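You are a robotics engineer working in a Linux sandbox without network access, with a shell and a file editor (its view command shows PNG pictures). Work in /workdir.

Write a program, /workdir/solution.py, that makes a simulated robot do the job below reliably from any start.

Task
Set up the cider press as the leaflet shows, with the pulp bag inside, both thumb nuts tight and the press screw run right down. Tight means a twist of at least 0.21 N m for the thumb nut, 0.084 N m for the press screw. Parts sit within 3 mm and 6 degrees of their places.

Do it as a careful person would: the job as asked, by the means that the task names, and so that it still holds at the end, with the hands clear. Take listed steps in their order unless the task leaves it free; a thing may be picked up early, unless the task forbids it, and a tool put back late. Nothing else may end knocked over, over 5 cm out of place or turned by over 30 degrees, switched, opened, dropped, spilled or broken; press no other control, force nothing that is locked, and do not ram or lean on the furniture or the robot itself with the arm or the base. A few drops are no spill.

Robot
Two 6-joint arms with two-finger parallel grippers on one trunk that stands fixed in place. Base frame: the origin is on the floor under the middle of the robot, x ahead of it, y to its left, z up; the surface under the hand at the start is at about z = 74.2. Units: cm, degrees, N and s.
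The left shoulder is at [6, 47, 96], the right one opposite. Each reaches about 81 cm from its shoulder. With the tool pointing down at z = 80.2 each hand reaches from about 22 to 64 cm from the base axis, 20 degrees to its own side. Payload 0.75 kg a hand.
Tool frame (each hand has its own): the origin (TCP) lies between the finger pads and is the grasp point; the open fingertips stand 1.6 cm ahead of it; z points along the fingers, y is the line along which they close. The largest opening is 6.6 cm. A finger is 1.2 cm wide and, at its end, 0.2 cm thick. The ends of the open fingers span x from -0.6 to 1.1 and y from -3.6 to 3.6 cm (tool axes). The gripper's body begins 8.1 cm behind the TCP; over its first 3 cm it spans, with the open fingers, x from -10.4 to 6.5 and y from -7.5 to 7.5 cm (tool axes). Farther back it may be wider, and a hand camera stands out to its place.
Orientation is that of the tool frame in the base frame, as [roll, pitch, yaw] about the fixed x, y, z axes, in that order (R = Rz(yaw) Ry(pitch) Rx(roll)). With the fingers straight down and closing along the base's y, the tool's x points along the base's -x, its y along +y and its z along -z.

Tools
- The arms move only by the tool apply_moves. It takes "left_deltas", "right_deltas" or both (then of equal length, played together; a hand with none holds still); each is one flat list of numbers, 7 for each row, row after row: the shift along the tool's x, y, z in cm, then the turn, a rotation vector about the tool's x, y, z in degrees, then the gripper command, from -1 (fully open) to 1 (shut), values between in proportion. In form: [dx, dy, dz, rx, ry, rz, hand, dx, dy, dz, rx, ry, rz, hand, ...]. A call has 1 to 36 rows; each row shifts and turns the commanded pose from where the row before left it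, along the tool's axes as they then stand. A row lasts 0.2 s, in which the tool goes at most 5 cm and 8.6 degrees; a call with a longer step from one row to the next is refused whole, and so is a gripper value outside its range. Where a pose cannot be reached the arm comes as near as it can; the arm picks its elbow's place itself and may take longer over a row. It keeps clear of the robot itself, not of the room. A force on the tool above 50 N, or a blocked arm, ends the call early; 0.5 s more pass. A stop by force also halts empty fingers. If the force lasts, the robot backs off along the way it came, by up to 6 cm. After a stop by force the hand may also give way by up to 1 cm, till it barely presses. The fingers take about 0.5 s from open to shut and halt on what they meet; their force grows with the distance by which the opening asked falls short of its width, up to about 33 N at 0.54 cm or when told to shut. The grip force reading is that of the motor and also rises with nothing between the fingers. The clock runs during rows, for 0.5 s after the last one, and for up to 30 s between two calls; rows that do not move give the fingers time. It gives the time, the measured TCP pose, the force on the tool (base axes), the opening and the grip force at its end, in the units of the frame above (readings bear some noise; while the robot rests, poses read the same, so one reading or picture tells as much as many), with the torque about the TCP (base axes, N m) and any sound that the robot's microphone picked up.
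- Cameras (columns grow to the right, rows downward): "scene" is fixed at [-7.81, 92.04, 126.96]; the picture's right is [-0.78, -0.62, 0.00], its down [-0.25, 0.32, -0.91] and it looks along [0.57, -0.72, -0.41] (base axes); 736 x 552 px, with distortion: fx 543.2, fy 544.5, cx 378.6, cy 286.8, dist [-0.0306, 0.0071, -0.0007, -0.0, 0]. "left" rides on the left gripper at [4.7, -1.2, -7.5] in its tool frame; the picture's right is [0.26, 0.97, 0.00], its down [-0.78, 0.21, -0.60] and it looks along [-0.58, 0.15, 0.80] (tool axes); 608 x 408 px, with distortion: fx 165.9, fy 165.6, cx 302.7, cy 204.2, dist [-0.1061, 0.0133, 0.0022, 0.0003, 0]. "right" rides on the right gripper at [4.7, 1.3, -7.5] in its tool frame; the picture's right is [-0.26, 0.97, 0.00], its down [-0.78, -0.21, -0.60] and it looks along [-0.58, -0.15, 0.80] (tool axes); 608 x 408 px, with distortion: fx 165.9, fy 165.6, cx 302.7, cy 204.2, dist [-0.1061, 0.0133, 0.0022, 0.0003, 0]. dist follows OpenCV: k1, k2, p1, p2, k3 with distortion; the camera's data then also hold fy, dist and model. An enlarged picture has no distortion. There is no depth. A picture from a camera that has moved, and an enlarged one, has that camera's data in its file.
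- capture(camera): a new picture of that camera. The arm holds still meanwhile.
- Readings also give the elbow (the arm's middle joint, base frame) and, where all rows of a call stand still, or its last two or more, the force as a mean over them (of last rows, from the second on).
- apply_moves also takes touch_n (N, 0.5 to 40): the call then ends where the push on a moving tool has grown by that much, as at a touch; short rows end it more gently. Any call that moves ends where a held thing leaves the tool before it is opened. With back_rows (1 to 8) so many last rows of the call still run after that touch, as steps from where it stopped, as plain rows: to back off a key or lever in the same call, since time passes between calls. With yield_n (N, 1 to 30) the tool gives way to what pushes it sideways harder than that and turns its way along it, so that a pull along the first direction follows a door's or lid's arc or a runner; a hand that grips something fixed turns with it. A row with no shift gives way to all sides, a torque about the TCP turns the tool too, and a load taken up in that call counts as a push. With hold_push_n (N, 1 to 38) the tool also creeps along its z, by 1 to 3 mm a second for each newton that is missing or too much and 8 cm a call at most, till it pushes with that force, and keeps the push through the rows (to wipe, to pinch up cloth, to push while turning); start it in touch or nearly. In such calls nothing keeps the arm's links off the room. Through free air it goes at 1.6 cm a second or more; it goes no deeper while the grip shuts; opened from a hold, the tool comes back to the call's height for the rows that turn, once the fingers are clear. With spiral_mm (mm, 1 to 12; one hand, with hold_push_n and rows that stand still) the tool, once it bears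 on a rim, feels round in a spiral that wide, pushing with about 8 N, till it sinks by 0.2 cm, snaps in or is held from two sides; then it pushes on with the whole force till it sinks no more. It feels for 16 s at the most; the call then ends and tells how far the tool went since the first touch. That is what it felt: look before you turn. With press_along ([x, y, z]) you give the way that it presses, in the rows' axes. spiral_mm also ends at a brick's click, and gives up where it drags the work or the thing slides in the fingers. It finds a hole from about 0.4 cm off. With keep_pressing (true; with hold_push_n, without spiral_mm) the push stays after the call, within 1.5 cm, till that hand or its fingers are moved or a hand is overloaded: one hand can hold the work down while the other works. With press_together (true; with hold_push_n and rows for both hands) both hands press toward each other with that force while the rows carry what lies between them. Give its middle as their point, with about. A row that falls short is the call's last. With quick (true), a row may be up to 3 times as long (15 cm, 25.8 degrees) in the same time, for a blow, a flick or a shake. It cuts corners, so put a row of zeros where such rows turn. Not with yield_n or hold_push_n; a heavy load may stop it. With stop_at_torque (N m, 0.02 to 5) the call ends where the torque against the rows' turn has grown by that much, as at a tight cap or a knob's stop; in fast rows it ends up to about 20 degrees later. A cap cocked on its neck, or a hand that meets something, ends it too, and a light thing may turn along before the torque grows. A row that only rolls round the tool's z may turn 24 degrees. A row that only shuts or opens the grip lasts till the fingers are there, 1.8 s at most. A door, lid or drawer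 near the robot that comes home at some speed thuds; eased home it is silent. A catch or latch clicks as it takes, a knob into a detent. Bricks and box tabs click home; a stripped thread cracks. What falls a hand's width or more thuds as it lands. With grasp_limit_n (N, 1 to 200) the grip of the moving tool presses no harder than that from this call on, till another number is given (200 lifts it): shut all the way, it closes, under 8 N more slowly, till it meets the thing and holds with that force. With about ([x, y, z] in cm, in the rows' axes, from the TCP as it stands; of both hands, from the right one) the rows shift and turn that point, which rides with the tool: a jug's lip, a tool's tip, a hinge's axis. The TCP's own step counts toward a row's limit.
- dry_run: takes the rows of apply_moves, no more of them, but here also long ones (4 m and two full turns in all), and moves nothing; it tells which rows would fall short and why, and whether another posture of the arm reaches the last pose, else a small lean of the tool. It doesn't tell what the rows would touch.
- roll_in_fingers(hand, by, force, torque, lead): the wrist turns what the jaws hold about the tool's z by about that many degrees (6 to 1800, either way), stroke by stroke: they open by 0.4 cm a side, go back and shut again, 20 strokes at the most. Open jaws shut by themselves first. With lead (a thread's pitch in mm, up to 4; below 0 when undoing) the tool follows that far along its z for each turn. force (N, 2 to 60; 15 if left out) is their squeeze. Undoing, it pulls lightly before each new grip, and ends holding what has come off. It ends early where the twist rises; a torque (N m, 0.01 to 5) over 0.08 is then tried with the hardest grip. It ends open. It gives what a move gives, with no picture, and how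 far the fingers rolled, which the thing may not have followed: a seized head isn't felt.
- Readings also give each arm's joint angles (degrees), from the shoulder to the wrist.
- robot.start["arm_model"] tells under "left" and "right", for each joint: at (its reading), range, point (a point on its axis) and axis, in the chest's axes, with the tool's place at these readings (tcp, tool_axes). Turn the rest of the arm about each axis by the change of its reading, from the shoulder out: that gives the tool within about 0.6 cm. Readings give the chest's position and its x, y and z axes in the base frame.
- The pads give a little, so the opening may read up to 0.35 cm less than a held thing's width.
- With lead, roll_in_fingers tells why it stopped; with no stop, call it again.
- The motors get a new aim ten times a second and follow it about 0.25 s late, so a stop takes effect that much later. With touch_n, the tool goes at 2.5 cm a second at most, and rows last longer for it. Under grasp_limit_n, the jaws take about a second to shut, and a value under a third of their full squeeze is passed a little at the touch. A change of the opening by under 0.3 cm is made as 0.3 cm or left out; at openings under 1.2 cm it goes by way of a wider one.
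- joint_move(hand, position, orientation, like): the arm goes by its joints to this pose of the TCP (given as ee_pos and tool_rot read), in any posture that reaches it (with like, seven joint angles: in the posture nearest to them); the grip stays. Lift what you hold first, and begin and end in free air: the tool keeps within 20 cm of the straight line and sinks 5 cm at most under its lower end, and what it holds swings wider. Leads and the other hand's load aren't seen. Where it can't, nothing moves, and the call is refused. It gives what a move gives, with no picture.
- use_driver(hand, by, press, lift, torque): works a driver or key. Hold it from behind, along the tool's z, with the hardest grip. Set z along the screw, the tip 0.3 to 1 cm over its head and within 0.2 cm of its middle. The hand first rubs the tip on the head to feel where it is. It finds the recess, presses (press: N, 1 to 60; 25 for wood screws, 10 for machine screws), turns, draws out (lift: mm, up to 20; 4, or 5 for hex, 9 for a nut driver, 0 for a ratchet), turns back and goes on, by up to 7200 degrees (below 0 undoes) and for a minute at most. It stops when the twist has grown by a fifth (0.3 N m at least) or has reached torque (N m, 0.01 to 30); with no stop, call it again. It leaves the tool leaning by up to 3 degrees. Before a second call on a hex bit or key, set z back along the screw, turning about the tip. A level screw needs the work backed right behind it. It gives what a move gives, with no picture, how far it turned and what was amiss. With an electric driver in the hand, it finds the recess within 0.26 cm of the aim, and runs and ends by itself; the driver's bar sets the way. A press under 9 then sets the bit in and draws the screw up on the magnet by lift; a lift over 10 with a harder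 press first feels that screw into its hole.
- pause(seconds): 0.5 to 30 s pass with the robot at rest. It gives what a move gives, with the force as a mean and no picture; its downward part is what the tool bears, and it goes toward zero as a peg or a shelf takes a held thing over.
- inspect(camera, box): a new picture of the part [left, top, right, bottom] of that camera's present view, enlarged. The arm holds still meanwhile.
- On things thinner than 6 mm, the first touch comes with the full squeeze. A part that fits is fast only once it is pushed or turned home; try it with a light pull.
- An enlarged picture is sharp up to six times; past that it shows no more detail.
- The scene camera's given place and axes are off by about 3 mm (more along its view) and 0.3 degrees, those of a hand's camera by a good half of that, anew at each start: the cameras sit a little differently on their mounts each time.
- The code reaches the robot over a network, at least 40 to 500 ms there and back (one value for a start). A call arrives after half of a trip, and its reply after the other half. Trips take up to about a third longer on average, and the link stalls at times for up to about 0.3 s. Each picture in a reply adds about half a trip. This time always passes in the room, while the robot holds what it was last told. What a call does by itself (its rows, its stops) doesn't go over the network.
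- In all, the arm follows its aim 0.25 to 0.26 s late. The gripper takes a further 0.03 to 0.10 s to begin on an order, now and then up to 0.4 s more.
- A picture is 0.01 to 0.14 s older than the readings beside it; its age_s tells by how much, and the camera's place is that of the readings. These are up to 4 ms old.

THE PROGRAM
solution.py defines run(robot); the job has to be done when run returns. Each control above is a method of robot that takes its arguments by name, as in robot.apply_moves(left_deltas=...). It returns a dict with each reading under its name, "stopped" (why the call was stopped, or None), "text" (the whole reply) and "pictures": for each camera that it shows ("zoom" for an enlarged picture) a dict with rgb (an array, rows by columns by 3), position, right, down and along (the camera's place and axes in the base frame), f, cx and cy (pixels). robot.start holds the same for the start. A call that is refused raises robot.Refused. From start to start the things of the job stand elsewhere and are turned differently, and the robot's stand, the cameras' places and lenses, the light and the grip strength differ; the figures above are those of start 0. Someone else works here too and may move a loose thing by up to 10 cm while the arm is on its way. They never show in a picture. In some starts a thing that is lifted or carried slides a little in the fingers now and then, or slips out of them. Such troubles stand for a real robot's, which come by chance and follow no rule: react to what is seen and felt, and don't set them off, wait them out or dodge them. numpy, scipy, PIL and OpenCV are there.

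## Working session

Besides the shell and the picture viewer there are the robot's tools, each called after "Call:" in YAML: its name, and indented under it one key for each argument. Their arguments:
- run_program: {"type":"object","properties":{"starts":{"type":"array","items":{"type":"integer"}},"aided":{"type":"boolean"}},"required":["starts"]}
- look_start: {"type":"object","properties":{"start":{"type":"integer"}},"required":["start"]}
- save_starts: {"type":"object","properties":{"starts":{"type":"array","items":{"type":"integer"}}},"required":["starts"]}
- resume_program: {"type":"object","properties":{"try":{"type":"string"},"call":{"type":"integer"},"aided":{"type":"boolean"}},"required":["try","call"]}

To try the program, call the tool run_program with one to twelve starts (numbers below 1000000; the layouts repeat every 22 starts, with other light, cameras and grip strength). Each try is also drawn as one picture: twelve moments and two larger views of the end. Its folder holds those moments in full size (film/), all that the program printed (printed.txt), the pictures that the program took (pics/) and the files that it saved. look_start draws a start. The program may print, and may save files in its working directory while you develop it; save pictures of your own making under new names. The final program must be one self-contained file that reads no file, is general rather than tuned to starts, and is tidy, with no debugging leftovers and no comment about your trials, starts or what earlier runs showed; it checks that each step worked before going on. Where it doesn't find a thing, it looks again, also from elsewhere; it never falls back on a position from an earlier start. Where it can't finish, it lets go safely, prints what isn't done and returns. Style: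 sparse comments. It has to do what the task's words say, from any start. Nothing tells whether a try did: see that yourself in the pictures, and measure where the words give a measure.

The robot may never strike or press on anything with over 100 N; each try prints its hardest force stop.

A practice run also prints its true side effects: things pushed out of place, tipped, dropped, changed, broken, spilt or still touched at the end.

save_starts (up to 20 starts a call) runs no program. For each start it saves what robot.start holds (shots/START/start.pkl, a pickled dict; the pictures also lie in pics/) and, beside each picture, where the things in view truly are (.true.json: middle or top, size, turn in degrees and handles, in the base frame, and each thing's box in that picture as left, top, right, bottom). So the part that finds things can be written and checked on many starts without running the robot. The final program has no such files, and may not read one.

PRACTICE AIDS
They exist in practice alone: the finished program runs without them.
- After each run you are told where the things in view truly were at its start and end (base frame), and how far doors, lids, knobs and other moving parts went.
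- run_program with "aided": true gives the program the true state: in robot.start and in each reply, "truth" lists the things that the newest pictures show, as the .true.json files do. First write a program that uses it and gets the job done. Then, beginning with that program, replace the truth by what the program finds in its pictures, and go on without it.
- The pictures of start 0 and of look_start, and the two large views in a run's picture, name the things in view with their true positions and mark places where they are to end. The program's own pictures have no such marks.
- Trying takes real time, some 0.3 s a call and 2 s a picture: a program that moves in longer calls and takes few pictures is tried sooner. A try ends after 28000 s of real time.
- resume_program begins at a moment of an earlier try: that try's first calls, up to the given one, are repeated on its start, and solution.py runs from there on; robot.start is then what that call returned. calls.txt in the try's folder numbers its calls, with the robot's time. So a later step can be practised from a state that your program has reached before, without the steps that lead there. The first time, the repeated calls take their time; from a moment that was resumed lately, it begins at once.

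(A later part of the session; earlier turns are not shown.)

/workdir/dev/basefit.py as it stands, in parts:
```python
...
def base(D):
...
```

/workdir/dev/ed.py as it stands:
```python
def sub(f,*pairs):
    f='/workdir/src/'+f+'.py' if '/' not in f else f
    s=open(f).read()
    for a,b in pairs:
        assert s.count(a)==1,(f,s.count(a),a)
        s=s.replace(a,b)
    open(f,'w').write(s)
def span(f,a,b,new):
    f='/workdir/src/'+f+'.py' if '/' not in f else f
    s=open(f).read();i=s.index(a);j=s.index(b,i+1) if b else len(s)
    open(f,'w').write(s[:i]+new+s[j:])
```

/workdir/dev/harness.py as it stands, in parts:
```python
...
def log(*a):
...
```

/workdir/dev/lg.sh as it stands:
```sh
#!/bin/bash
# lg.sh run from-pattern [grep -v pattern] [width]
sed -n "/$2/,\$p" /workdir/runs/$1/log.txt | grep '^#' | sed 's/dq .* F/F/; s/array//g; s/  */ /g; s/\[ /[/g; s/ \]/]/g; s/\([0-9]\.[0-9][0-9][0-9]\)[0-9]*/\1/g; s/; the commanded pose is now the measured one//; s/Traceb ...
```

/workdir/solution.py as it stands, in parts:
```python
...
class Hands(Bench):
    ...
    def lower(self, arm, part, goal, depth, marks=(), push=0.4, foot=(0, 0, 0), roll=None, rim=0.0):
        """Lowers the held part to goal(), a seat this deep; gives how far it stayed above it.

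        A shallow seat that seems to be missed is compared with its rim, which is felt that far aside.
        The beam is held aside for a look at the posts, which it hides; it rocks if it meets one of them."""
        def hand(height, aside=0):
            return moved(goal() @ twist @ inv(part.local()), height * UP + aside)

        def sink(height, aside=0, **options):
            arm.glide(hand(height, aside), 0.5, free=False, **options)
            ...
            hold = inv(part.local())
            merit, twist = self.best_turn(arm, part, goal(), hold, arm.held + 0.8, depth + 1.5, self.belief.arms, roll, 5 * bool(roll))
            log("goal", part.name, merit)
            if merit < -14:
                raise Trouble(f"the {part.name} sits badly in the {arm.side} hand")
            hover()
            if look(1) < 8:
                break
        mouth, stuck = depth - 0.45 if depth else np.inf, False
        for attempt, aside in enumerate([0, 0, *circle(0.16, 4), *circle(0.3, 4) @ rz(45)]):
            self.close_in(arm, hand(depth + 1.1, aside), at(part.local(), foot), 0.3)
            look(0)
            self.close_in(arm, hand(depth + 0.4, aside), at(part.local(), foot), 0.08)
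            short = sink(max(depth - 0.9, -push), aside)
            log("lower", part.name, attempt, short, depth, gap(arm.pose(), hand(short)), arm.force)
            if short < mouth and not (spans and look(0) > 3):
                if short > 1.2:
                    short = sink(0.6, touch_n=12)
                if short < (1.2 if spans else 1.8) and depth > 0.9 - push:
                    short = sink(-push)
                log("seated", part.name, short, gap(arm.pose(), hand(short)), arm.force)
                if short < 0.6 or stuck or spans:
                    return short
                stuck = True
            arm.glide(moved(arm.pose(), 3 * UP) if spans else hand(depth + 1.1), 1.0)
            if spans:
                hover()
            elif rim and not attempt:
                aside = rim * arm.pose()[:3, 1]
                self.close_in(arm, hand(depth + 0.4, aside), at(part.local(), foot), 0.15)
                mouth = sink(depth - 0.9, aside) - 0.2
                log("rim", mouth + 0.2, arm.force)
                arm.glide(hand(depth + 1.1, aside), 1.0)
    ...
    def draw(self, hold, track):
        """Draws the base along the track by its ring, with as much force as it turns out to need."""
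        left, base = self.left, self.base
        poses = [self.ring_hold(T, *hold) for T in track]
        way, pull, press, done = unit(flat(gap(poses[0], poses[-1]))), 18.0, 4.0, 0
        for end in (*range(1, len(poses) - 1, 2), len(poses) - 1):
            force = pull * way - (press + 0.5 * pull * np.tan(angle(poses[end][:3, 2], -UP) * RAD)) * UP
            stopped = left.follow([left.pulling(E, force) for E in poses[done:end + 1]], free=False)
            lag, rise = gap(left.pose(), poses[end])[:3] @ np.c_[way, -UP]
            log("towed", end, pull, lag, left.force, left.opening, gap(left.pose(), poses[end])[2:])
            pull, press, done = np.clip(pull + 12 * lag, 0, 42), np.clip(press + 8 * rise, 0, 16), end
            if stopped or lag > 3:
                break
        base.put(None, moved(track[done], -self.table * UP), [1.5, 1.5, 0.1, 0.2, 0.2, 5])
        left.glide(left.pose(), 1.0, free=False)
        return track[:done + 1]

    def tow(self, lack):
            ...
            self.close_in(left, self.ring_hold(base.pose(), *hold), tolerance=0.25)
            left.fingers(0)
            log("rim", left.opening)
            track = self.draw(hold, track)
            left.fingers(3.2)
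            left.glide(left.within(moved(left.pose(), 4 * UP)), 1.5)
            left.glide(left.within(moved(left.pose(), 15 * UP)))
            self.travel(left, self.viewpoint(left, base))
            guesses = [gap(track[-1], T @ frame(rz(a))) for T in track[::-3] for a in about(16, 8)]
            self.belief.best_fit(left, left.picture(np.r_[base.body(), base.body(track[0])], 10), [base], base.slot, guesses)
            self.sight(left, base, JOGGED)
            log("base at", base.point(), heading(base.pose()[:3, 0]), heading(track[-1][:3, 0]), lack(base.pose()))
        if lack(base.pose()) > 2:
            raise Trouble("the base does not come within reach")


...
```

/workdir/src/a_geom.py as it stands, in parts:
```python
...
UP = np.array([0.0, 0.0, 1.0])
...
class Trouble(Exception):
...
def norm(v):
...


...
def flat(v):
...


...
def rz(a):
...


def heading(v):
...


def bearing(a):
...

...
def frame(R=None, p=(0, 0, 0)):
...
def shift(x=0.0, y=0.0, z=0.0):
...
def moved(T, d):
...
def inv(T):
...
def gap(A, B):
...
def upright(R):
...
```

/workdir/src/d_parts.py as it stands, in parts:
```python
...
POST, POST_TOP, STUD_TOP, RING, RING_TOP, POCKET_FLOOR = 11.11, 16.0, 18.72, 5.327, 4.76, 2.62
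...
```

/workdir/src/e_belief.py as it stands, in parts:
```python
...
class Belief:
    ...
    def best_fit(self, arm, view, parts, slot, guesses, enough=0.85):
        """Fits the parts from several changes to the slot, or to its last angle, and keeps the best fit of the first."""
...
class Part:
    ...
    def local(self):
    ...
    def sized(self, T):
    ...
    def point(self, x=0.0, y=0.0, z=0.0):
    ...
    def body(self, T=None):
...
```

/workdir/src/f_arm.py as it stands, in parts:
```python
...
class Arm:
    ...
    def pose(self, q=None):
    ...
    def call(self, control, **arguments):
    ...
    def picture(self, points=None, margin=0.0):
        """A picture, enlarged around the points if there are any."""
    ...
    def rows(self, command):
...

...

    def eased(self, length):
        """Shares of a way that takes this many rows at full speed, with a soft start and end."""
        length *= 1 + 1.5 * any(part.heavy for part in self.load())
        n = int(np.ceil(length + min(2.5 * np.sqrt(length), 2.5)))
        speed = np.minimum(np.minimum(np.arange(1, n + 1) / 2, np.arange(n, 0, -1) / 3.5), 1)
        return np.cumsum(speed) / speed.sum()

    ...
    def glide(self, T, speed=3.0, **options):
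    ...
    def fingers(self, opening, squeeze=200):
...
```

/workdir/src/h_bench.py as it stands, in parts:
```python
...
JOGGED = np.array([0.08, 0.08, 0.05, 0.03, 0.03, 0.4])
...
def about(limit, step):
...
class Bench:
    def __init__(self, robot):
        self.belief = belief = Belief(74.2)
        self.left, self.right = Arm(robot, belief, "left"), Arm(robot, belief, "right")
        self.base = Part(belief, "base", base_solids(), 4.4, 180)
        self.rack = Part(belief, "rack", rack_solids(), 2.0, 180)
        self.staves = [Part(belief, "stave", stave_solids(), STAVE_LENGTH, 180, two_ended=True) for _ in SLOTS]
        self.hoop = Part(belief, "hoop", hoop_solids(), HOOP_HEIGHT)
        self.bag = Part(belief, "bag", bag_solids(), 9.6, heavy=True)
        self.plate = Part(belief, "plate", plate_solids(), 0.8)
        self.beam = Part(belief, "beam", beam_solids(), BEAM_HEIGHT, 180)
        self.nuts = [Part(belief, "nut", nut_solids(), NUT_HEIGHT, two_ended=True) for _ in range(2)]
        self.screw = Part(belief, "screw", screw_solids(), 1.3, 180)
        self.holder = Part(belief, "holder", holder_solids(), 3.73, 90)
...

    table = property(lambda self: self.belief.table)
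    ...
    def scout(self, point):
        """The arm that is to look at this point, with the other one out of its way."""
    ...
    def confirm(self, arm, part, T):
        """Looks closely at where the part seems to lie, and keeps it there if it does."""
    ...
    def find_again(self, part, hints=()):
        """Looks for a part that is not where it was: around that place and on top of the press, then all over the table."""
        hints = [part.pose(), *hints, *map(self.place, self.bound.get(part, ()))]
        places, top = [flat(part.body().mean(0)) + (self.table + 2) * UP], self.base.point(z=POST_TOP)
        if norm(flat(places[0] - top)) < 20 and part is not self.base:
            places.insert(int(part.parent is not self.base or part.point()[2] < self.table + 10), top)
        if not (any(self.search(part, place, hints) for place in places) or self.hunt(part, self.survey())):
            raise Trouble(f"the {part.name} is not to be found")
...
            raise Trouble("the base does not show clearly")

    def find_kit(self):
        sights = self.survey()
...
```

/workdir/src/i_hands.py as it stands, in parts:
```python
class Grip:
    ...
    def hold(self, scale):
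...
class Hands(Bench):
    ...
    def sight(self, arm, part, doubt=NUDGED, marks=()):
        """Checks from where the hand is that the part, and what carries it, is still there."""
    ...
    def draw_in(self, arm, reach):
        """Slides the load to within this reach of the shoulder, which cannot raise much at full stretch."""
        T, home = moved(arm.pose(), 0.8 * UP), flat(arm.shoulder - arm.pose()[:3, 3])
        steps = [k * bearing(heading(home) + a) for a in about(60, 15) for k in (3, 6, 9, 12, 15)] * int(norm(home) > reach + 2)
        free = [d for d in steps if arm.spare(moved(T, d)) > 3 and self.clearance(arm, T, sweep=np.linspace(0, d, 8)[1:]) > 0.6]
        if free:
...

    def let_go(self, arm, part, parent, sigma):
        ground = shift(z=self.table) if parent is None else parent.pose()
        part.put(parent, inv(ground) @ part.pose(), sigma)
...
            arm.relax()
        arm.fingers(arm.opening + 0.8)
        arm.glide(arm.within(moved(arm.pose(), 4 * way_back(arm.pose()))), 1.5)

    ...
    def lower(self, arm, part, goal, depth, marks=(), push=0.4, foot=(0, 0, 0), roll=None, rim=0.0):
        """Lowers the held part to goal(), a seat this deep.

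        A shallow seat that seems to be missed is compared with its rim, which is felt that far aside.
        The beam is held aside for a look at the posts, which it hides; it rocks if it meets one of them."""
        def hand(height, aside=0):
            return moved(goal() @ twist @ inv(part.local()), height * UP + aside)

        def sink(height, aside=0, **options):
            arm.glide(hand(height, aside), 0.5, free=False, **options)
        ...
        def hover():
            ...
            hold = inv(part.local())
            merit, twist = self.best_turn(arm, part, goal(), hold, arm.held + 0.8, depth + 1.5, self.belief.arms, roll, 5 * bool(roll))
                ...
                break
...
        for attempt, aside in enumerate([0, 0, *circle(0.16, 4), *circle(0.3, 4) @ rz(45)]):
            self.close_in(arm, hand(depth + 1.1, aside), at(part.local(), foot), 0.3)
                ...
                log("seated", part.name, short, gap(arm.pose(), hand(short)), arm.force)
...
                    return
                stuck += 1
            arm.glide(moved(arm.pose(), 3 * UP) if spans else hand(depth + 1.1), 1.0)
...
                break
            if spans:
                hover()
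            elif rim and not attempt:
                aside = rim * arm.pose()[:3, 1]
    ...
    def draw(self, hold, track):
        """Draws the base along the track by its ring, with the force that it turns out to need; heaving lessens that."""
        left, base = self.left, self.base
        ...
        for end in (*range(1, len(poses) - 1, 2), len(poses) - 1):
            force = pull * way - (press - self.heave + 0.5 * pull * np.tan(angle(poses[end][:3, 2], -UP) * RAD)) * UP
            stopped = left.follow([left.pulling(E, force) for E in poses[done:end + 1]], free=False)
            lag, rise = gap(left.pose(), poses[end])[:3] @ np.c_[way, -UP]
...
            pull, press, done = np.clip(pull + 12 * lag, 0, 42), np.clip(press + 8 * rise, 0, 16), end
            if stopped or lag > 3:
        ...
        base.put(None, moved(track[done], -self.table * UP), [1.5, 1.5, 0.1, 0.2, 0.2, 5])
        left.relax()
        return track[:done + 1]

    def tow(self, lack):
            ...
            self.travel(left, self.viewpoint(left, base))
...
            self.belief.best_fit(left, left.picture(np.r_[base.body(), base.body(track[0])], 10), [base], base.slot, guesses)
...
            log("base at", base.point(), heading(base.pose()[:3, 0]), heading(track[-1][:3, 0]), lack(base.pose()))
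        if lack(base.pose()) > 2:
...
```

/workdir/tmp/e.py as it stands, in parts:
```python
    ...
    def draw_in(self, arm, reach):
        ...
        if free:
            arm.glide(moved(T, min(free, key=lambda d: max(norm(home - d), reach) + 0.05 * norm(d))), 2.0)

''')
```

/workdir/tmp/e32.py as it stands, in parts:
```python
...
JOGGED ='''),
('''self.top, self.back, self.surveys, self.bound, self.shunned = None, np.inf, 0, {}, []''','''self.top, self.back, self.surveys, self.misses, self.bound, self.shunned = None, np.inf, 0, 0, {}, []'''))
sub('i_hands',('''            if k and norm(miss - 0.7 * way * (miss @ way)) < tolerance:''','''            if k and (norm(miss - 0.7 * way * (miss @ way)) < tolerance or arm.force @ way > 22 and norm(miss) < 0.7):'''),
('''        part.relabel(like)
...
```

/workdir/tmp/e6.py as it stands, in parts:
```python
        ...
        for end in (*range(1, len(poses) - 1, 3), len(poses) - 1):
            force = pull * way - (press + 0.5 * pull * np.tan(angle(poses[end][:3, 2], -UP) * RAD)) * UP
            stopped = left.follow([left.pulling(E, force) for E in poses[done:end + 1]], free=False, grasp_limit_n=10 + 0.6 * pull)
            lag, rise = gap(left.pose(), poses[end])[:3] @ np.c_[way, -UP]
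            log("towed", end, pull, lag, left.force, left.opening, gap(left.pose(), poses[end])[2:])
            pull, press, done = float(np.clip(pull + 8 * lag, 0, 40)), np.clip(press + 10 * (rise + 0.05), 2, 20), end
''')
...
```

```bash
cd /workdir && python3 - <<'E'
import sys; sys.path.insert(0,'dev')
from ed import *
sub('f_arm',
('''    def eased(self, length):''','''    def relax(self):
        """Stops pressing on whatever the hand touches."""
        self.way = np.zeros(6)
        self.call("apply_moves", **{self.side + "_deltas": self.rows(self.q + self.SAG)})

    def eased(self, length):'''))
sub('i_hands',
('''            arm.glide(moved(T, min(free, key=lambda d: max(norm(home - d), reach) + 0.05 * norm(d))), 2.0)
''','''            arm.glide(moved(T, 0.6 * UP), 1.0, free=False)
            arm.glide(moved(T, 0.6 * UP + min(free, key=lambda d: max(norm(home - d), reach) + 0.05 * norm(d))), 2.0)
'''),
('''        arm.fingers(arm.opening + 0.8)
''','''        if arm.force[2] > 15:
            arm.relax()
        arm.fingers(arm.opening + 0.8)
'''),
('''        mouth, stuck = depth - 0.45 if depth else np.inf, False
''','''        mouth, stuck = depth - 0.45 if depth else np.inf, 0
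'''),
('''                if short < 0.6 or stuck or spans:
                    return short
                stuck = True
''','''                if short < 0.6 or spans or stuck and (short < 3 or not depth):
                    return
                stuck += 1
'''),
('''            if spans:
                hover()
            elif rim and not''','''            if stuck > 1:
                break
            if spans:
                hover()
            elif rim and not'''),
('''a seat this deep; gives how far it stayed above it.''','''a seat this deep.'''),
('''by its ring, with as much force as it turns out to need."""''','''by its ring, with the force that it turns out to need; heaving lessens that."""'''),
('''            force = pull * way - (press + 0.5''','''            force = pull * way - (press - self.heave + 0.5'''),
('''            log("towed", end, pull, lag, left.force, left.opening, gap(left.pose(), poses[end])[2:])
''','''            log("towed", end, pull, lag, left.force, left.opening, gap(left.pose(), poses[end])[2:], self.heave)
            self.heave = np.clip(self.heave + 0.5 * (55 if stopped else norm(flat(left.force))) - 17, 0, 24)
'''),
('''        left.glide(left.pose(), 1.0, free=False)
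        return track''','''        left.relax()
        return track'''),
('''            guesses = [gap(track[-1], T @ frame(rz(a))) for T in track[::-3] for a in about(16, 8)]
            self.belief.best_fit(left, left.picture(np.r_[base.body(), base.body(track[0])], 10), [base], base.slot, guesses)
            self.sight(left, base, JOGGED)
''','''            hitch = base.sized(shift(*RING * bearing(hold[0])))
            guesses = [gap(track[-1], T @ hitch @ frame(rz(a)) @ inv(hitch)) for T in track[::-3] for a in about(24, 8)]
            self.belief.best_fit(left, left.picture(np.r_[base.body(), base.body(track[0])], 10), [base], base.slot, guesses)
            if not self.confirm(left, base, frame(rz(heading(base.pose()[:3, 0])), flat(base.point()))):
                self.find_again(base)
'''))
sub('h_bench',
('''        self.top, self.back, self.surveys, self.misses, self.bound, self.shunned = None, np.inf, 0, 0, {}, []
''','''        self.top, self.back, self.bound, self.shunned = None, np.inf, {}, []
        self.surveys = self.misses = self.heave = 0
'''),
('''            raise Trouble(f"the {part.name} is not to be found")

    def find_kit''','''            raise Trouble(f"the {part.name} is not to be found")
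        if part is self.base and not self.confirm(self.scout(part.point()), part, upright(part.local())):
            raise Trouble("the base does not show clearly")

    def find_kit'''))
E
grep -n "= self.lower\|self.lower(" src/*.py | cut -c1-90; dev/lg.sh 035_start104 '^#645 ' 'close_in\|score' 230 | awk '!/ ob / || !seen[$1]++' | head -32; dev/lg.sh 035_start102 '^#240 ' 'close_in\|score' 150 | awk '!/ ob / || seen[$1]++<2' | head -20
```

```text
src/i_hands.py:334:            self.lower(arm, part, lambda: goal, 0, push=0.25)
src/j_job.py:129:            self.lower(self.left, part, lambda: self.place(goal), depth, 
src/j_job.py:206:        self.lower(self.left, nut, lambda: self.place(seat), ENTRY, [self
src/j_job.py:214:            self.lower(left, screw, lambda: moved(self.place(seat), ENTRY
#645 t1135 mv l 5 [28.98 48.59 78.12] err [-0.3 -0.16 -0.33] F [0. 1. 3.] 
#646 t1136 mv l 3 [29.36 48.75 77.83] err [0.07 -0.01 -0.01] F [-1. -0. 0.] 
#647 t1136 ob 313 l f202 beam 0.99 [0. 0.05 -0.03 0.02 -0.02 0.05] TE[-0.06 -0.57 0.03] tilt 0/0
#648 t1138 mv l 4 [29.34 48.81 76.19] err [0.05 0.01 -0.03] F [0. -0. 2.] 
#649 t1140 mv l 3 [29.34 48.8 75.64] err [0.05 -0. 0.02] F [0. 1. 1.] 
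#650 t1141 grip beam 3.02 3.050
#651 t1143 mv l 6 [29.4 48.86 79.15] err [0.08 0.08 0.02] F [0. -1. -5.] 
#651 t1143 goal beam -1.582
#652 t1149 mv l 27 [43.62 26.38 96.15] err [-0.04 0.23 -0.83] F [-2. 2. -4.] 
#653 t1149 ob 314 l f133 beam 0.95 [0.15 -0.04 -0.07 -2.87 -0.92 -0.26] TE[0.07 -0.38 -0.1] tilt 1/2 base 0.00 [-0. 0. 0. 0.01 -0. -0.01] TE[-0.07 -0.43 -0.24] tilt 0/0
#653 t1149 MISHAP Trouble('the base is not where it was') mount:2367>lower:1851>look:1838>check_hold:1815 
#654 t1152 mv l 9 [26.02 35.02 107.16] err [0.01 0.02 -0.32] F [2. -0. -2.] 
#655 t1155 mv l 10 [46.31 21.84 99.72] err [-0.21 -0.32 -0.67] F [-3. 3. -5.] 
#657 t1158 mv l 13 [38.95 14.73 98.69] err [0.03 -0.1 -0.04] F [0. 0. -2.] 
#659 t1162 mv l 15 [35.78 29.18 97.49] err [-0.16 0.13 -0.16] F [0. -0. -1.] 
#661 t1166 mv l 14 [51.29 30.29 98.1] err [0.08 0.01 0.05] F [-4. 0. -5.] 
#662 t1166 trial base [44.86 21.72 76.81] [-0. 0. 1.] [[0.84, 0.94, 0.92, 0.81, 0.81], [0.77, 0.61, 0.64, 0.52, 0.78]]
#662 t1166 trial TE[0.02 -0.48 -0.12] tilt 0/0
#662 t1166 trial base [44.95 18.77 76.81] [0.01 -0.01 1.] [[0.33, 0.11, 0.48, 0.33, 0.41], [0.45, 0.07, 0.44, 0.37, 0.45]]
#662 t1166 trial TE[0.14 -3.52 -0.13] tilt 0/1
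#662 t1166 trial base [45.84 8.82 76.89] [0. 0. 1.] [[0.09, 0.15, 0.28, 0.15, 0.09], [0.11, 0.04, 0.07, 0.2, 0.11]]
#662 t1166 trial 
#662 t1166 trial base [38.17 16.15 76.89] [0. 0. 1.] [[0.29, 0.22, 0.23, 0.3, 0.29], [0.12, 0.3, 0.17, 0.13, 0.12]]
#662 t1166 trial TE[-6.68 -6.05 -0.05] tilt 0/0
#662 t1166 trial base [38.19 14.8 76.89] [0. 0. 1.] [[0.1, 0.0, 0.17, 0.29, 0.1], [0.13, 0.3, 0.15, 0.11, 0.13]]
#662 t1166 trial TE[-6.68 -7.39 -0.05] tilt 0/0
#662 t1166 search base 2.521 [44.86 21.72 76.81] [-0. 0. 1.]
#662 t1166 found base TE[0.02 -0.48 -0.12] tilt 0/0
#663 t1166 ob 315 l f194 beam 0.86 [0.01 -0. 0.01 0.15 0.37 0.07] TE[-0.11 -0.62 0.03] tilt 21/23
#664 t1166 follow_slide 0.969 TE[-0.08 -0.84 -0.05] tilt 21/22
#664 t1166 slid beam 0.856 0.969 [-0.17 0.04 0.16 -0.32 0.05 0.19]
#664 t1166 goal beam -1.576
#240 t468 mv l 2 [39.39 18.99 79.24] err [-0.11 -5.42 2.83] F [10. -25. 21.] 
#240 t468 towed 28 33.365 -0.276 [10.3 -24.6 21.3] 1.65 [-0.44 -0.52 -1.38 2.42]
#241 t469 mv l 1 [39.28 19.25 79.24] err [-0.11 0.26 0.] F [10. -10. 30.] 
#243 t473 mv l 6 [38.29 20.28 81.48] err [-0.58 0.29 -0.83] F [-0. 0. -1.] 
#244 t475 mv l 8 [38.24 20.39 96.24] err [-0.05 0.11 -0.24] F [-1. -0. -2.] 
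#245 t480 mv l 18 [42.66 17.18 109.5] err [-0.08 -0.06 0.02] F [-0. -0. -1.] 
#246 t480 ob 95 l f234 base 0.61 [-1.42 0.42 -0.02 -0.08 0.29 -2.35] TE[-0.06 0.18 0.09] tilt 0/0
#246 t480 ob 96 l f234 base 0.60 [-1.42 0.42 -0. -0.12 -0.03 5.57] TE[-0.19 0.21 0.07] tilt 0/0
#247 t480 ob 145 l f320 base 0.60 [0.02 0.01 0.01 -0.17 0.14 -0.04] TE[0.01 0.26 0.1] tilt 0/0
#247 t480 base at [42.22 15.45 74.26] -117.032 -114.644 -3.015
#247 t480 STAGE tow True cpu 59
#247 t480 fetch stave right -1.475 False
#248 t494 mv l 13 [25.97 15.95 108.33] err [-0. -0.05 0.11] F [2. -3. 2.] 
#248 t494 pick right stave [0. 0. 5.05] tilt 62.204 cant 0.0 cost -3.52 -1.475
#249 t500 mv r 24 [40.15 -52.67 89.17] err [-0. 0.03 -0.2] F [-2. 1. 1.] 
#250 t500 ob 146 r f288 stave 0.79 [0.36 -0.46 0.08 0.28 -1.05 0.15] TE[0.5 -0.18 0.05] tilt 0/1 rack 0.83 [0.29 -0.43 0.13 0.2 -0.15 0.37]
#251 t504 mv r 9 [40.39 -53.1 82.35] err [0.01 0.11 -0.04] F [1. 0. 1.] 
#252 t504 ob 147 r f301 stave 0.94 [-0.07 0.37 -0.13 -0.35 0.49 -0.07] TE[0.47 0.26 -0.01] tilt 0/1 rack 0.91 [-0.07 0.36 -0.13 -0.08 0.19 -0.01]
#253 t506 mv r 5 [39.69 -50.9 81.29] err [0.04 0.06 0.01] F [2. -2. -1.] 
#254 t508 mv r 3 [39.46 -50.49 81.] err [-0. -0.02 -0.01] F [2. -1. -2.] 
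```

```bash

```

```text
(no output)
```

```bash
cd /workdir; ls; wc -l src/*.py; df -h . | tail -1; cat src/h_bench.py
```

```text
bak
dev
pics
runs
shots
solution.py
src
start0
tmp
   109 src/a_geom.py
   115 src/b_solid.py
   164 src/c_view.py
   135 src/d_parts.py
   205 src/e_belief.py
   291 src/f_arm.py
   194 src/g_find.py
   355 src/h_bench.py
   695 src/i_hands.py
   331 src/j_job.py
  2594 total
/dev/vda        252G   41G   41G  50% /


# ---------------------------------------------------------------- moving, looking and handling

ON_TABLE = np.array([0.7, 0.7, 0.2, 0.4, 0.4, 4.0])
IN_HAND = np.array([0.15, 0.06, 0.15, 1.0, 1.5, 1.0])
SLID = np.array([0.45, 0.15, 0.45, 3.5, 4.5, 3.5])
ANYHOW = np.array([0.5, 0.5, 0.4, 7.0, 7.0, 7.0])
NUDGED = np.array([0.5, 0.5, 0.03, 0.05, 0.05, 2.0])
STRAYED = np.array([0.5, 0.5, 0.3, 3.0, 3.0, 3.0])
JOGGED = np.array([0.08, 0.08, 0.05, 0.03, 0.03, 0.4])
SEATED = np.array([0.08, 0.08, 0.08, 0.4, 0.4, 1.0])
ASKEW = np.array([0.25, 0.25, 0.3, 2.5, 2.5, 0.0])


def downward(p, tilt=0.0, way=0.0):
    return frame(rz(way) @ turn([0, 180 - tilt, 0]), p)


def about(limit, step):
    return sorted(range(-limit, limit + 1, step), key=abs)


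def distances(P):
    chart = np.ones((100, 150), np.uint8)
    chart[cells(P)] = 0
    return cv2.distanceTransform(chart, cv2.DIST_L2, 5)


def right_of(y):
    return CHART[CHART[..., 1] < y]


class Bench:
    def __init__(self, robot):
        self.belief = belief = Belief(74.2)
        self.left, self.right = Arm(robot, belief, "left"), Arm(robot, belief, "right")
        self.base = Part(belief, "base", base_solids(), 4.4, 180)
        self.rack = Part(belief, "rack", rack_solids(), 2.0, 180)
        self.staves = [Part(belief, "stave", stave_solids(), STAVE_LENGTH, 180, two_ended=True) for _ in SLOTS]
        self.hoop = Part(belief, "hoop", hoop_solids(), HOOP_HEIGHT)
        self.bag = Part(belief, "bag", bag_solids(), 9.6, heavy=True)
        self.plate = Part(belief, "plate", plate_solids(), 0.8)
        self.beam = Part(belief, "beam", beam_solids(), BEAM_HEIGHT, 180)
        self.nuts = [Part(belief, "nut", nut_solids(), NUT_HEIGHT, two_ended=True) for _ in range(2)]
        self.screw = Part(belief, "screw", screw_solids(), 1.3, 180)
        self.holder = Part(belief, "holder", holder_solids(), 3.73, 90)
        self.top, self.back, self.bound, self.shunned = None, np.inf, {}, []
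        self.surveys = self.misses = self.heave = 0

    table = property(lambda self: self.belief.table)
    scale = property(lambda self: self.belief.scale)

    def other(self, arm):
        return self.left if arm is self.right else self.right

    def place(self, seat):
        return self.base.pose() @ self.base.sized(seat)

    def aboard(self, carrier):
        return [part for part in self.belief.known if part.parent is carrier]

    def clearance(self, arm, T, ignore=(), opening=None, sweep=(0,)):
        P, forearm = (np.concatenate([points + d for d in sweep]) for points in (at(T, arm.shape(opening)), arm.forearm(T)))
        things = [part for part in self.belief.known if part.parent is not arm] + [self.other(arm)]
        (x, y, z), P = P.T, np.r_[P, forearm[forearm[:, 2] < self.table + 26]]
        leaflet = np.maximum(self.back + 0.55 * (z - self.table) - x, 14 - y) + 1
        deck, shoulders = np.maximum(x - 18.2, z - 83.4), np.hypot(x - 6, np.abs(y) - 47) - 8
        lost = [part.distance(P, self.place(seat)) for part, seats in self.bound.items() if not part.known for seat in seats[::2]]
        return min(np.min([z - self.table + 0.55, x - 3, leaflet, deck, shoulders]), *lost,
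                   *(thing.distance(P) for thing in things if thing not in ignore))

    def merit(self, arm, T, ignore=(), opening=None):
        """0 for a pose with room to come and go, falling below -10 for one that is out of reach or touches something."""
        q = arm.joints_for(T)
        spare = arm.room(q)
        if spare < 0:
            return spare - 100
        clear = self.clearance(arm, T, ignore, opening, (0, 3 * UP, 8 * UP, -5 * T[:3, 2]))
        return 20 * min(clear - 0.5, 0) + min(clear - 2, 0) + min(spare - 20, 0) / 10 - abs(q[5]) / 150

    def way_up(self, arm, T):
        """The step, a centimetre high, by which the hand best rises from T."""
        def clear(way):
            return min(self.clearance(arm, T, sweep=[k * way for k in (3, 6, 9, 13)]), 2.5) - norm(flat(way))

        return UP if clear(UP) > 2 else max([UP, *(UP + circle(0.4, 8))], key=clear)

    def routes(self, arm, ends, like):
        """Ways up, across and down: first the direct ones, from the lowest on, then those that swerve."""
        (start, _, _), (T, _, _) = ends
        low, high = sorted((start[2, 3], T[2, 3]))
        for aside in (None, *circle(8, 6)):
            for level in (*np.arange(low, high - 3, 7), *(high + np.array([0, 4, 8, 12, 17, 23]))):
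                A, B = (arm.within(moved(E, (level - E[2, 3]) * up)) if level > E[2, 3] else E for E, _, up in ends)
                path = [arm.q] + (arm.line(A) if norm(A[:3, 3] - start[:3, 3]) > 0.5 else [])
                q = arm.joints_for(B, like)
                if aside is not None:
                    middle = (path[-1] + q) / 2
                    path += arm.arc(arm.joints_for(arm.within(moved(arm.pose(middle), aside)), middle), path[-1])
                path += arm.arc(q, path[-1])
                path += arm.line(T, start=q) if norm(B[:3, 3] - T[:3, 3]) > 0.5 else []
                if all(np.abs(a - b).max() < 30 or a[4] * b[4] < 0 for a, b in zip(path, path[1:])):
                    yield 0.01 * max(level - high, 0) + 0.3 * (aside is not None), path

    def travel(self, arm, T, like=None):
        """Goes to T by the lowest way that keeps clear of everything."""
        ends = [(E, self.clearance(arm, E), self.way_up(arm, E)) for E in (arm.pose(), T)]
        best = (-0.85, None)
        for cost, path in self.routes(arm, ends, arm.joints_for(T, like)) if ends[1][1] > 0 else ():
            rooms = [arm.room(q, wrist=-90) for q in path]
            worst = min(0, min(rooms) - min(0.4, rooms[0], rooms[-1]))
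            for pose in map(arm.pose, path[1:]):
                if worst - cost <= best[0]:
                    break
                wanted = min(3.0, *(0.8 * clear - 0.2 + norm((pose - E)[:3, 3] * [0.35, 0.35, 0.1]) for E, clear, _ in ends))
                worst = min(worst, (self.clearance(arm, pose) - wanted) / max(wanted, 0.5))
            best = max(best, (worst - cost, path), key=lambda choice: choice[0])
            if worst >= 0 and best[1] is path or cost >= 0.3 > -best[0]:
                break
        if best[1] is None:
            raise Trouble(f"no clear way for the {arm.side} arm")
        if best[0] < -0.3: log("tight way", best[0])
        if arm.follow(best[1][1:]):
            raise Trouble(f"the {arm.side} arm was stopped")

    def park(self, arm, aside=35):
        T = downward([26, aside * np.sign(arm.shoulder[1]), self.table + 34], 0, -90 * (aside < 35))
        if arm.off(T) > 3:
            self.travel(arm, T)

    def calibrate(self):
        """Finds the base and learns each arm's errors from a round of looks at it."""
        belief, base = self.belief, self.base
        self.park(self.right)
        for arm, side in ((self.left, 1), (self.right, -1)):
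            self.travel(arm, downward([36, 3 + 6 * side, 106], 28, -12 * side))
            if not base.known:
                self.find_base(arm)
            spread, views = belief.P.copy(), []
            for distance, tilt, swerve, roll in ((42, 30, 0, 0), (36, 28, 0, 25), (34, 30, 30, 65), (34, 30, -30, 10),
                                                 (32, 20, -20, -50), (32, 15, 0, -95), (34, 42, 15, -20)):
                self.travel(arm, arm.lookout(base.point(z=5), distance, tilt, swerve * side, roll * side))
                views.append((arm.picture(at(base.pose(), circle(11, 8, 4)), 12), arm.q))
                belief.best_fit(arm, views[-1][0], [base], arm.offsets, about(8 * (len(views) < 3), 4))
            belief.P, shares = spread, []
            for view, arm.q in views:
                belief.fade(arm.flex, 0.4, arm.FLEX)
                shares.append(belief.observe(arm, view, [base])[base])
            if np.median(shares) < 0.6:
                raise Trouble("the base does not show clearly")
            self.park(arm)

    def find_base(self, arm):
        for _ in range(3):
            sight = Sight(arm, arm.picture())
            score, T = sight.candidates(self.base, BENCH, 1)[0]
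            if score > 0.7:
                self.base.put(None, T, [3, 3, 0.01, 0.05, 0.05, 6])
                if self.belief.best_fit(arm, sight.view, [self.base], self.base.slot, range(0, 180, 12))[self.base] > 0.6:
                    return
            self.base.known = False
            self.travel(arm, moved(arm.pose(), [0, 14 if arm.pose()[1, 3] < 12 else -26, 0]))
        raise Trouble("the base is not to be seen")

    def survey(self):
        """Wide pictures of the whole table, each time from other places."""
        sights, jog = [], 4 * bool(self.surveys) * bearing(130 * self.surveys)
        self.surveys += 1
        for arm, side in ((self.right, -1), (self.left, 1)):
            self.park(self.other(arm))
            for x, y, tilt in ((32, 10, 8), (50, 16, 38), (52, 36, 38), (31, 40, 6)):
                self.travel(arm, arm.within(downward(jog + [x, y * side, self.table + 31], tilt)))
                sights.append(Sight(arm, arm.picture()))
        return sights

    def scout(self, point):
        """The arm that is to look at this point, with the other one out of its way."""
        arm = self.left if point[1] > -6 else self.right
        if self.other(arm).pose()[1, 3] * np.sign(arm.shoulder[1]) > -28:
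            self.park(self.other(arm))
        return arm

    def viewpoint(self, arm, part):
        middle = part.body().mean(0)
        size = np.linalg.norm(part.body() - middle, axis=1).max()
        poses = [arm.lookout(middle, 17 + 1.2 * size + back, tilt, swerve)
                 for back in (0, 6, 12) for tilt, swerve in ((12, 0), (22, 50), (22, -50))]
        seen = [np.mean(first_hit(self.belief.placed(arm)[:-2], at(T, arm.lens[:3, 3]), part.body() - at(T, arm.lens[:3, 3]))[2]
                        == self.belief.known.index(part)) for T in poses]
        merits = [self.merit(arm, T) + 4 * share - 0.1 * k for k, (T, share) in enumerate(zip(poses, seen))]
        return poses[int(np.argmax(merits))]

    def confirm(self, arm, part, T):
        """Looks closely at where the part seems to lie, and keeps it there if it does."""
        belief = self.belief
        self.lay(part, T)
        viewpoint, part.known = self.viewpoint(arm, part), False
        if self.merit(arm, viewpoint) < -8:
            return False
        self.travel(arm, viewpoint)
        x, P, part.known = belief.x.copy(), belief.P.copy(), True
        view = arm.picture(part.body(), 16)
        turns = about(90, 6) if part is self.base else about(8 * (part.period > 0), 4)
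        share = belief.best_fit(arm, view, [part], part.slot, turns)[part]
        view.T = arm.camera()
        groups = [[part], self.aboard(part) * (part is self.rack)]
        likeness = min(Sight(arm, view).likeness(arm, parts) for parts in groups if parts)
        log("confirm", part.name, part.point(), share, likeness)
        if share < 0.45 or share + 2 * min(likeness, 0.25) < 1 or self.mistaken(part):
            belief.x, belief.P, part.known = x, P, False
        return part.known

    def mistaken(self, part):
        """Whether the part has been put where another of its kind is."""
        return any(other.name == part.name and other is not part and norm((other.body() - part.body()).mean(0)) < 0.9
                   for other in self.belief.known)

    def lay(self, part, T):
        """Takes the part to lie at T on the table."""
        if part is self.screw or not part.resting(T):
            part.put(None, T, ANYHOW)
        else:
            part.put(None, T, ON_TABLE * [1, 1, 1, 1, 1, part.period > 0 or abs(T[2, 2]) < 0.9])

    def pick_out(self, part, sights):
        """Tries the likeliest places for the part in the sights."""
        found = sorted((c for sight in sights for c in sight.candidates(part, BENCH)), key=lambda c: -c[0])
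        tried = []
        for score, T in found:
            on_table = self.top[cells(T[:3, 3] + circle(np.ptp(part.points[:, 0]) / 2 + 4, 24))].mean() > 0.4
            if score > 0.6 and on_table and len(tried) < 7 and all(norm(T[:3, 3] - p) > 2.5 for p in tried):
                tried.append(T[:3, 3])
                log("candidate", part.name, score)
                if self.confirm(self.scout(T[:3, 3]), part, T):
                    return True
        return False

    def trial(self, arm, part, T, sights):
        """Fits the part to all the sights from T on; gives the shares of its edges and colours that agree."""
        belief, q, results = self.belief, arm.q, []
        self.lay(part, T)
        for sight in sights + sights[:1]:
            arm.q = sight.q
            belief.fade(arm.flex, 0.5, arm.FLEX)
            share = belief.observe(arm, sight.view, [part], 0.35)[part]
            results.append((share, sight.likeness(arm, [part, *self.aboard(part)])))
        arm.q = q
        log("trial", part.name, part.body().mean(0), part.pose()[2, :3], np.round(results, 2).T.tolist())
        return np.mean(sorted(results[1:])[-3:], 0)

    def identify(self, arm, part, sights, middle, hints=()):
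        """Puts the part at the pose near this point that agrees best with the sights, if any does."""
        belief, zone = self.belief, middle[:2] + [[-20, -20], [20, 20]]
        haze = part not in (self.base, self.rack) and Silhouettes(part, sights)
        poses = [moved(T, -self.table * UP) for T in hints]
        if haze:
            poses += haze.guesses(self.top, zone, middle[2] - self.table + 17, 0.5)
        if part not in self.staves:
            poses += [sight.candidates(part, zone, 1)[0][1] for sight in sights]
        x, P = belief.x, belief.P
        best = (-np.inf, x, P, part.parent, part.start, False)
        for k, T in enumerate(poses):
            belief.x, belief.P = x.copy(), P.copy()
            share, likeness = self.trial(arm, part, T, sights)
            fill, hinted = haze and haze.score(part.local()), k < len(hints)
            upright = part.pose()[2, 2]
            score = 2 * share + 0.5 * likeness + 0.5 * max(fill, 0) + 0.15 * hinted + 0.25 * (upright > 0.9)
            log("score", score, fill)
            plain = share > 0.8 or share > 0.45 and likeness > 0.25 and (hinted or fill >= 0)
            if plain and score > best[0] and not (part.heavy and upright < -0.3 or self.mistaken(part)):
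                best = (score, belief.x, belief.P, None, part.start, True)
        _, belief.x, belief.P, part.parent, part.start, part.known = best
        log("search", part.name, best[0], part.body().mean(0), part.pose()[2, :3])

    def search(self, part, middle, hints=(), final=False):
        """Looks from several sides for the part near this point; tells whether it is found."""
        arm, sights = self.scout(middle), []
        if not arm.load():
            arm.grip = -1.0
        for tilt, swerve in ((8, 0), (32, 75), (38, 0), (32, -75)):
            poses = [arm.lookout(middle, distance, tilt, swerve, -0.6 * swerve) for distance in (32, 38, 44)]
            T = next((T for T in poses if self.clearance(arm, T) > 3 and arm.spare(T) > 3), None)
            if T is not None:
                self.travel(arm, T)
                sights.append(Sight(arm, arm.picture(middle + circle(16, 8))))
        if sights:
            self.identify(arm, part, sights, middle, hints)
        if part.known and not final and norm(flat(part.body().mean(0) - middle)) > 9:
            part.known = False
            return self.search(part, part.body().mean(0), [part.pose()], True)
        return part.known

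    def hunt(self, part, sights):
        """Looks for the part wherever these sights of the whole table suggest; tells whether it is found."""
        if part not in self.staves and self.pick_out(part, sights):
            return True
        tried = []
        for T in Silhouettes(part, sights).guesses(self.top, BENCH, 9, 0.7) if part not in (self.base, self.rack) else ():
            middle = flat(part.body(T).mean(0)) + (self.table + 2) * UP
            if len(tried) < 3 and all(norm(middle - p) > 8 for p in tried):
                tried.append(middle)
                if self.search(part, middle):
                    return True
        return False

    def find_again(self, part, hints=()):
        """Looks for a part that is not where it was: around that place and on top of the press, then all over the table."""
        hints = [part.pose(), *hints, *map(self.place, self.bound.get(part, ()))]
        places, top = [flat(part.body().mean(0)) + (self.table + 2) * UP], self.base.point(z=POST_TOP)
        if norm(flat(places[0] - top)) < 20 and part is not self.base:
            places.insert(int(part.parent is not self.base or part.point()[2] < self.table + 10), top)
        if not (any(self.search(part, place, hints) for place in places) or self.hunt(part, self.survey())):
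            raise Trouble(f"the {part.name} is not to be found")
        if part is self.base and not self.confirm(self.scout(part.point()), part, upright(part.local())):
            raise Trouble("the base does not show clearly")

    def find_kit(self):
        sights = self.survey()
        self.top = np.uint8(cv2.blur(np.float32(sum(sight.table_votes(CHART + self.table * UP) for sight in sights)), (3, 3)) > 0)
        for stave, slot in zip(self.staves, SLOTS):
            stave.put(self.rack, stave.sized(slot), [0.08, 0.08, 0.05, 1.0, 1.0, 1.5])
        for part in (self.beam, self.plate, self.hoop, self.rack, self.bag, *self.nuts, self.screw, self.holder):
            if not part.known and self.hunt(part, sights):
                for sight in sights:
                    sight.cover([(p.solids, p.pose(), self.scale) for p in (part, *self.aboard(part))])
            if not part.known and part is not self.holder:
                raise Trouble(f"the {part.name} is not to be found")
        self.chart_table(self.top)
        self.park(self.right)

    def chart_table(self, light):
        """Charts the free table: light, within straight edges about the kit, and short of the leaflet behind it."""
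        def edge(way, swing, farthest):
            along, span = CHART @ bearing(way + 90), kit @ bearing(way + 90)
            gain = (light - 0.6) * (along > span.min()) * (along < span.max())
            lines = [(way + a, (kit @ bearing(way + a)).max() + d) for a in about(swing, 1) for d in range(farthest)]
            way, far = max(lines, key=lambda line: gain[CHART @ bearing(line[0]) < line[1]].sum())
            light[CHART @ bearing(way) >= far] = 0
            return way

        kit = np.concatenate([part.body() for part in self.belief.known])
        outline = cv2.convexHull(np.int32(np.transpose(cells(kit)[::-1])))
        cv2.fillConvexPoly(light, outline, 1)
        front = edge(180, 12, 9)
        for side in (-90, 90):
            edge(front + side, 0, 26)
        self.back = max(part.body()[:, 0].max() for part in (self.hoop, self.bag, self.plate)) + 2
        light[int(self.back):, 84:] = 0
        pieces = cv2.connectedComponents(cv2.morphologyEx(cv2.fillConvexPoly(light, outline, 1), cv2.MORPH_OPEN, np.ones((7, 7))))[1]
        self.top = cv2.fillConvexPoly(np.uint8(pieces == pieces[cells(self.base.point())]), outline, 1)

    def inland(self):
        """A chart of how far it is to the edge of the free table."""
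        return cv2.distanceTransform(self.top, cv2.DIST_L2, 5)
```

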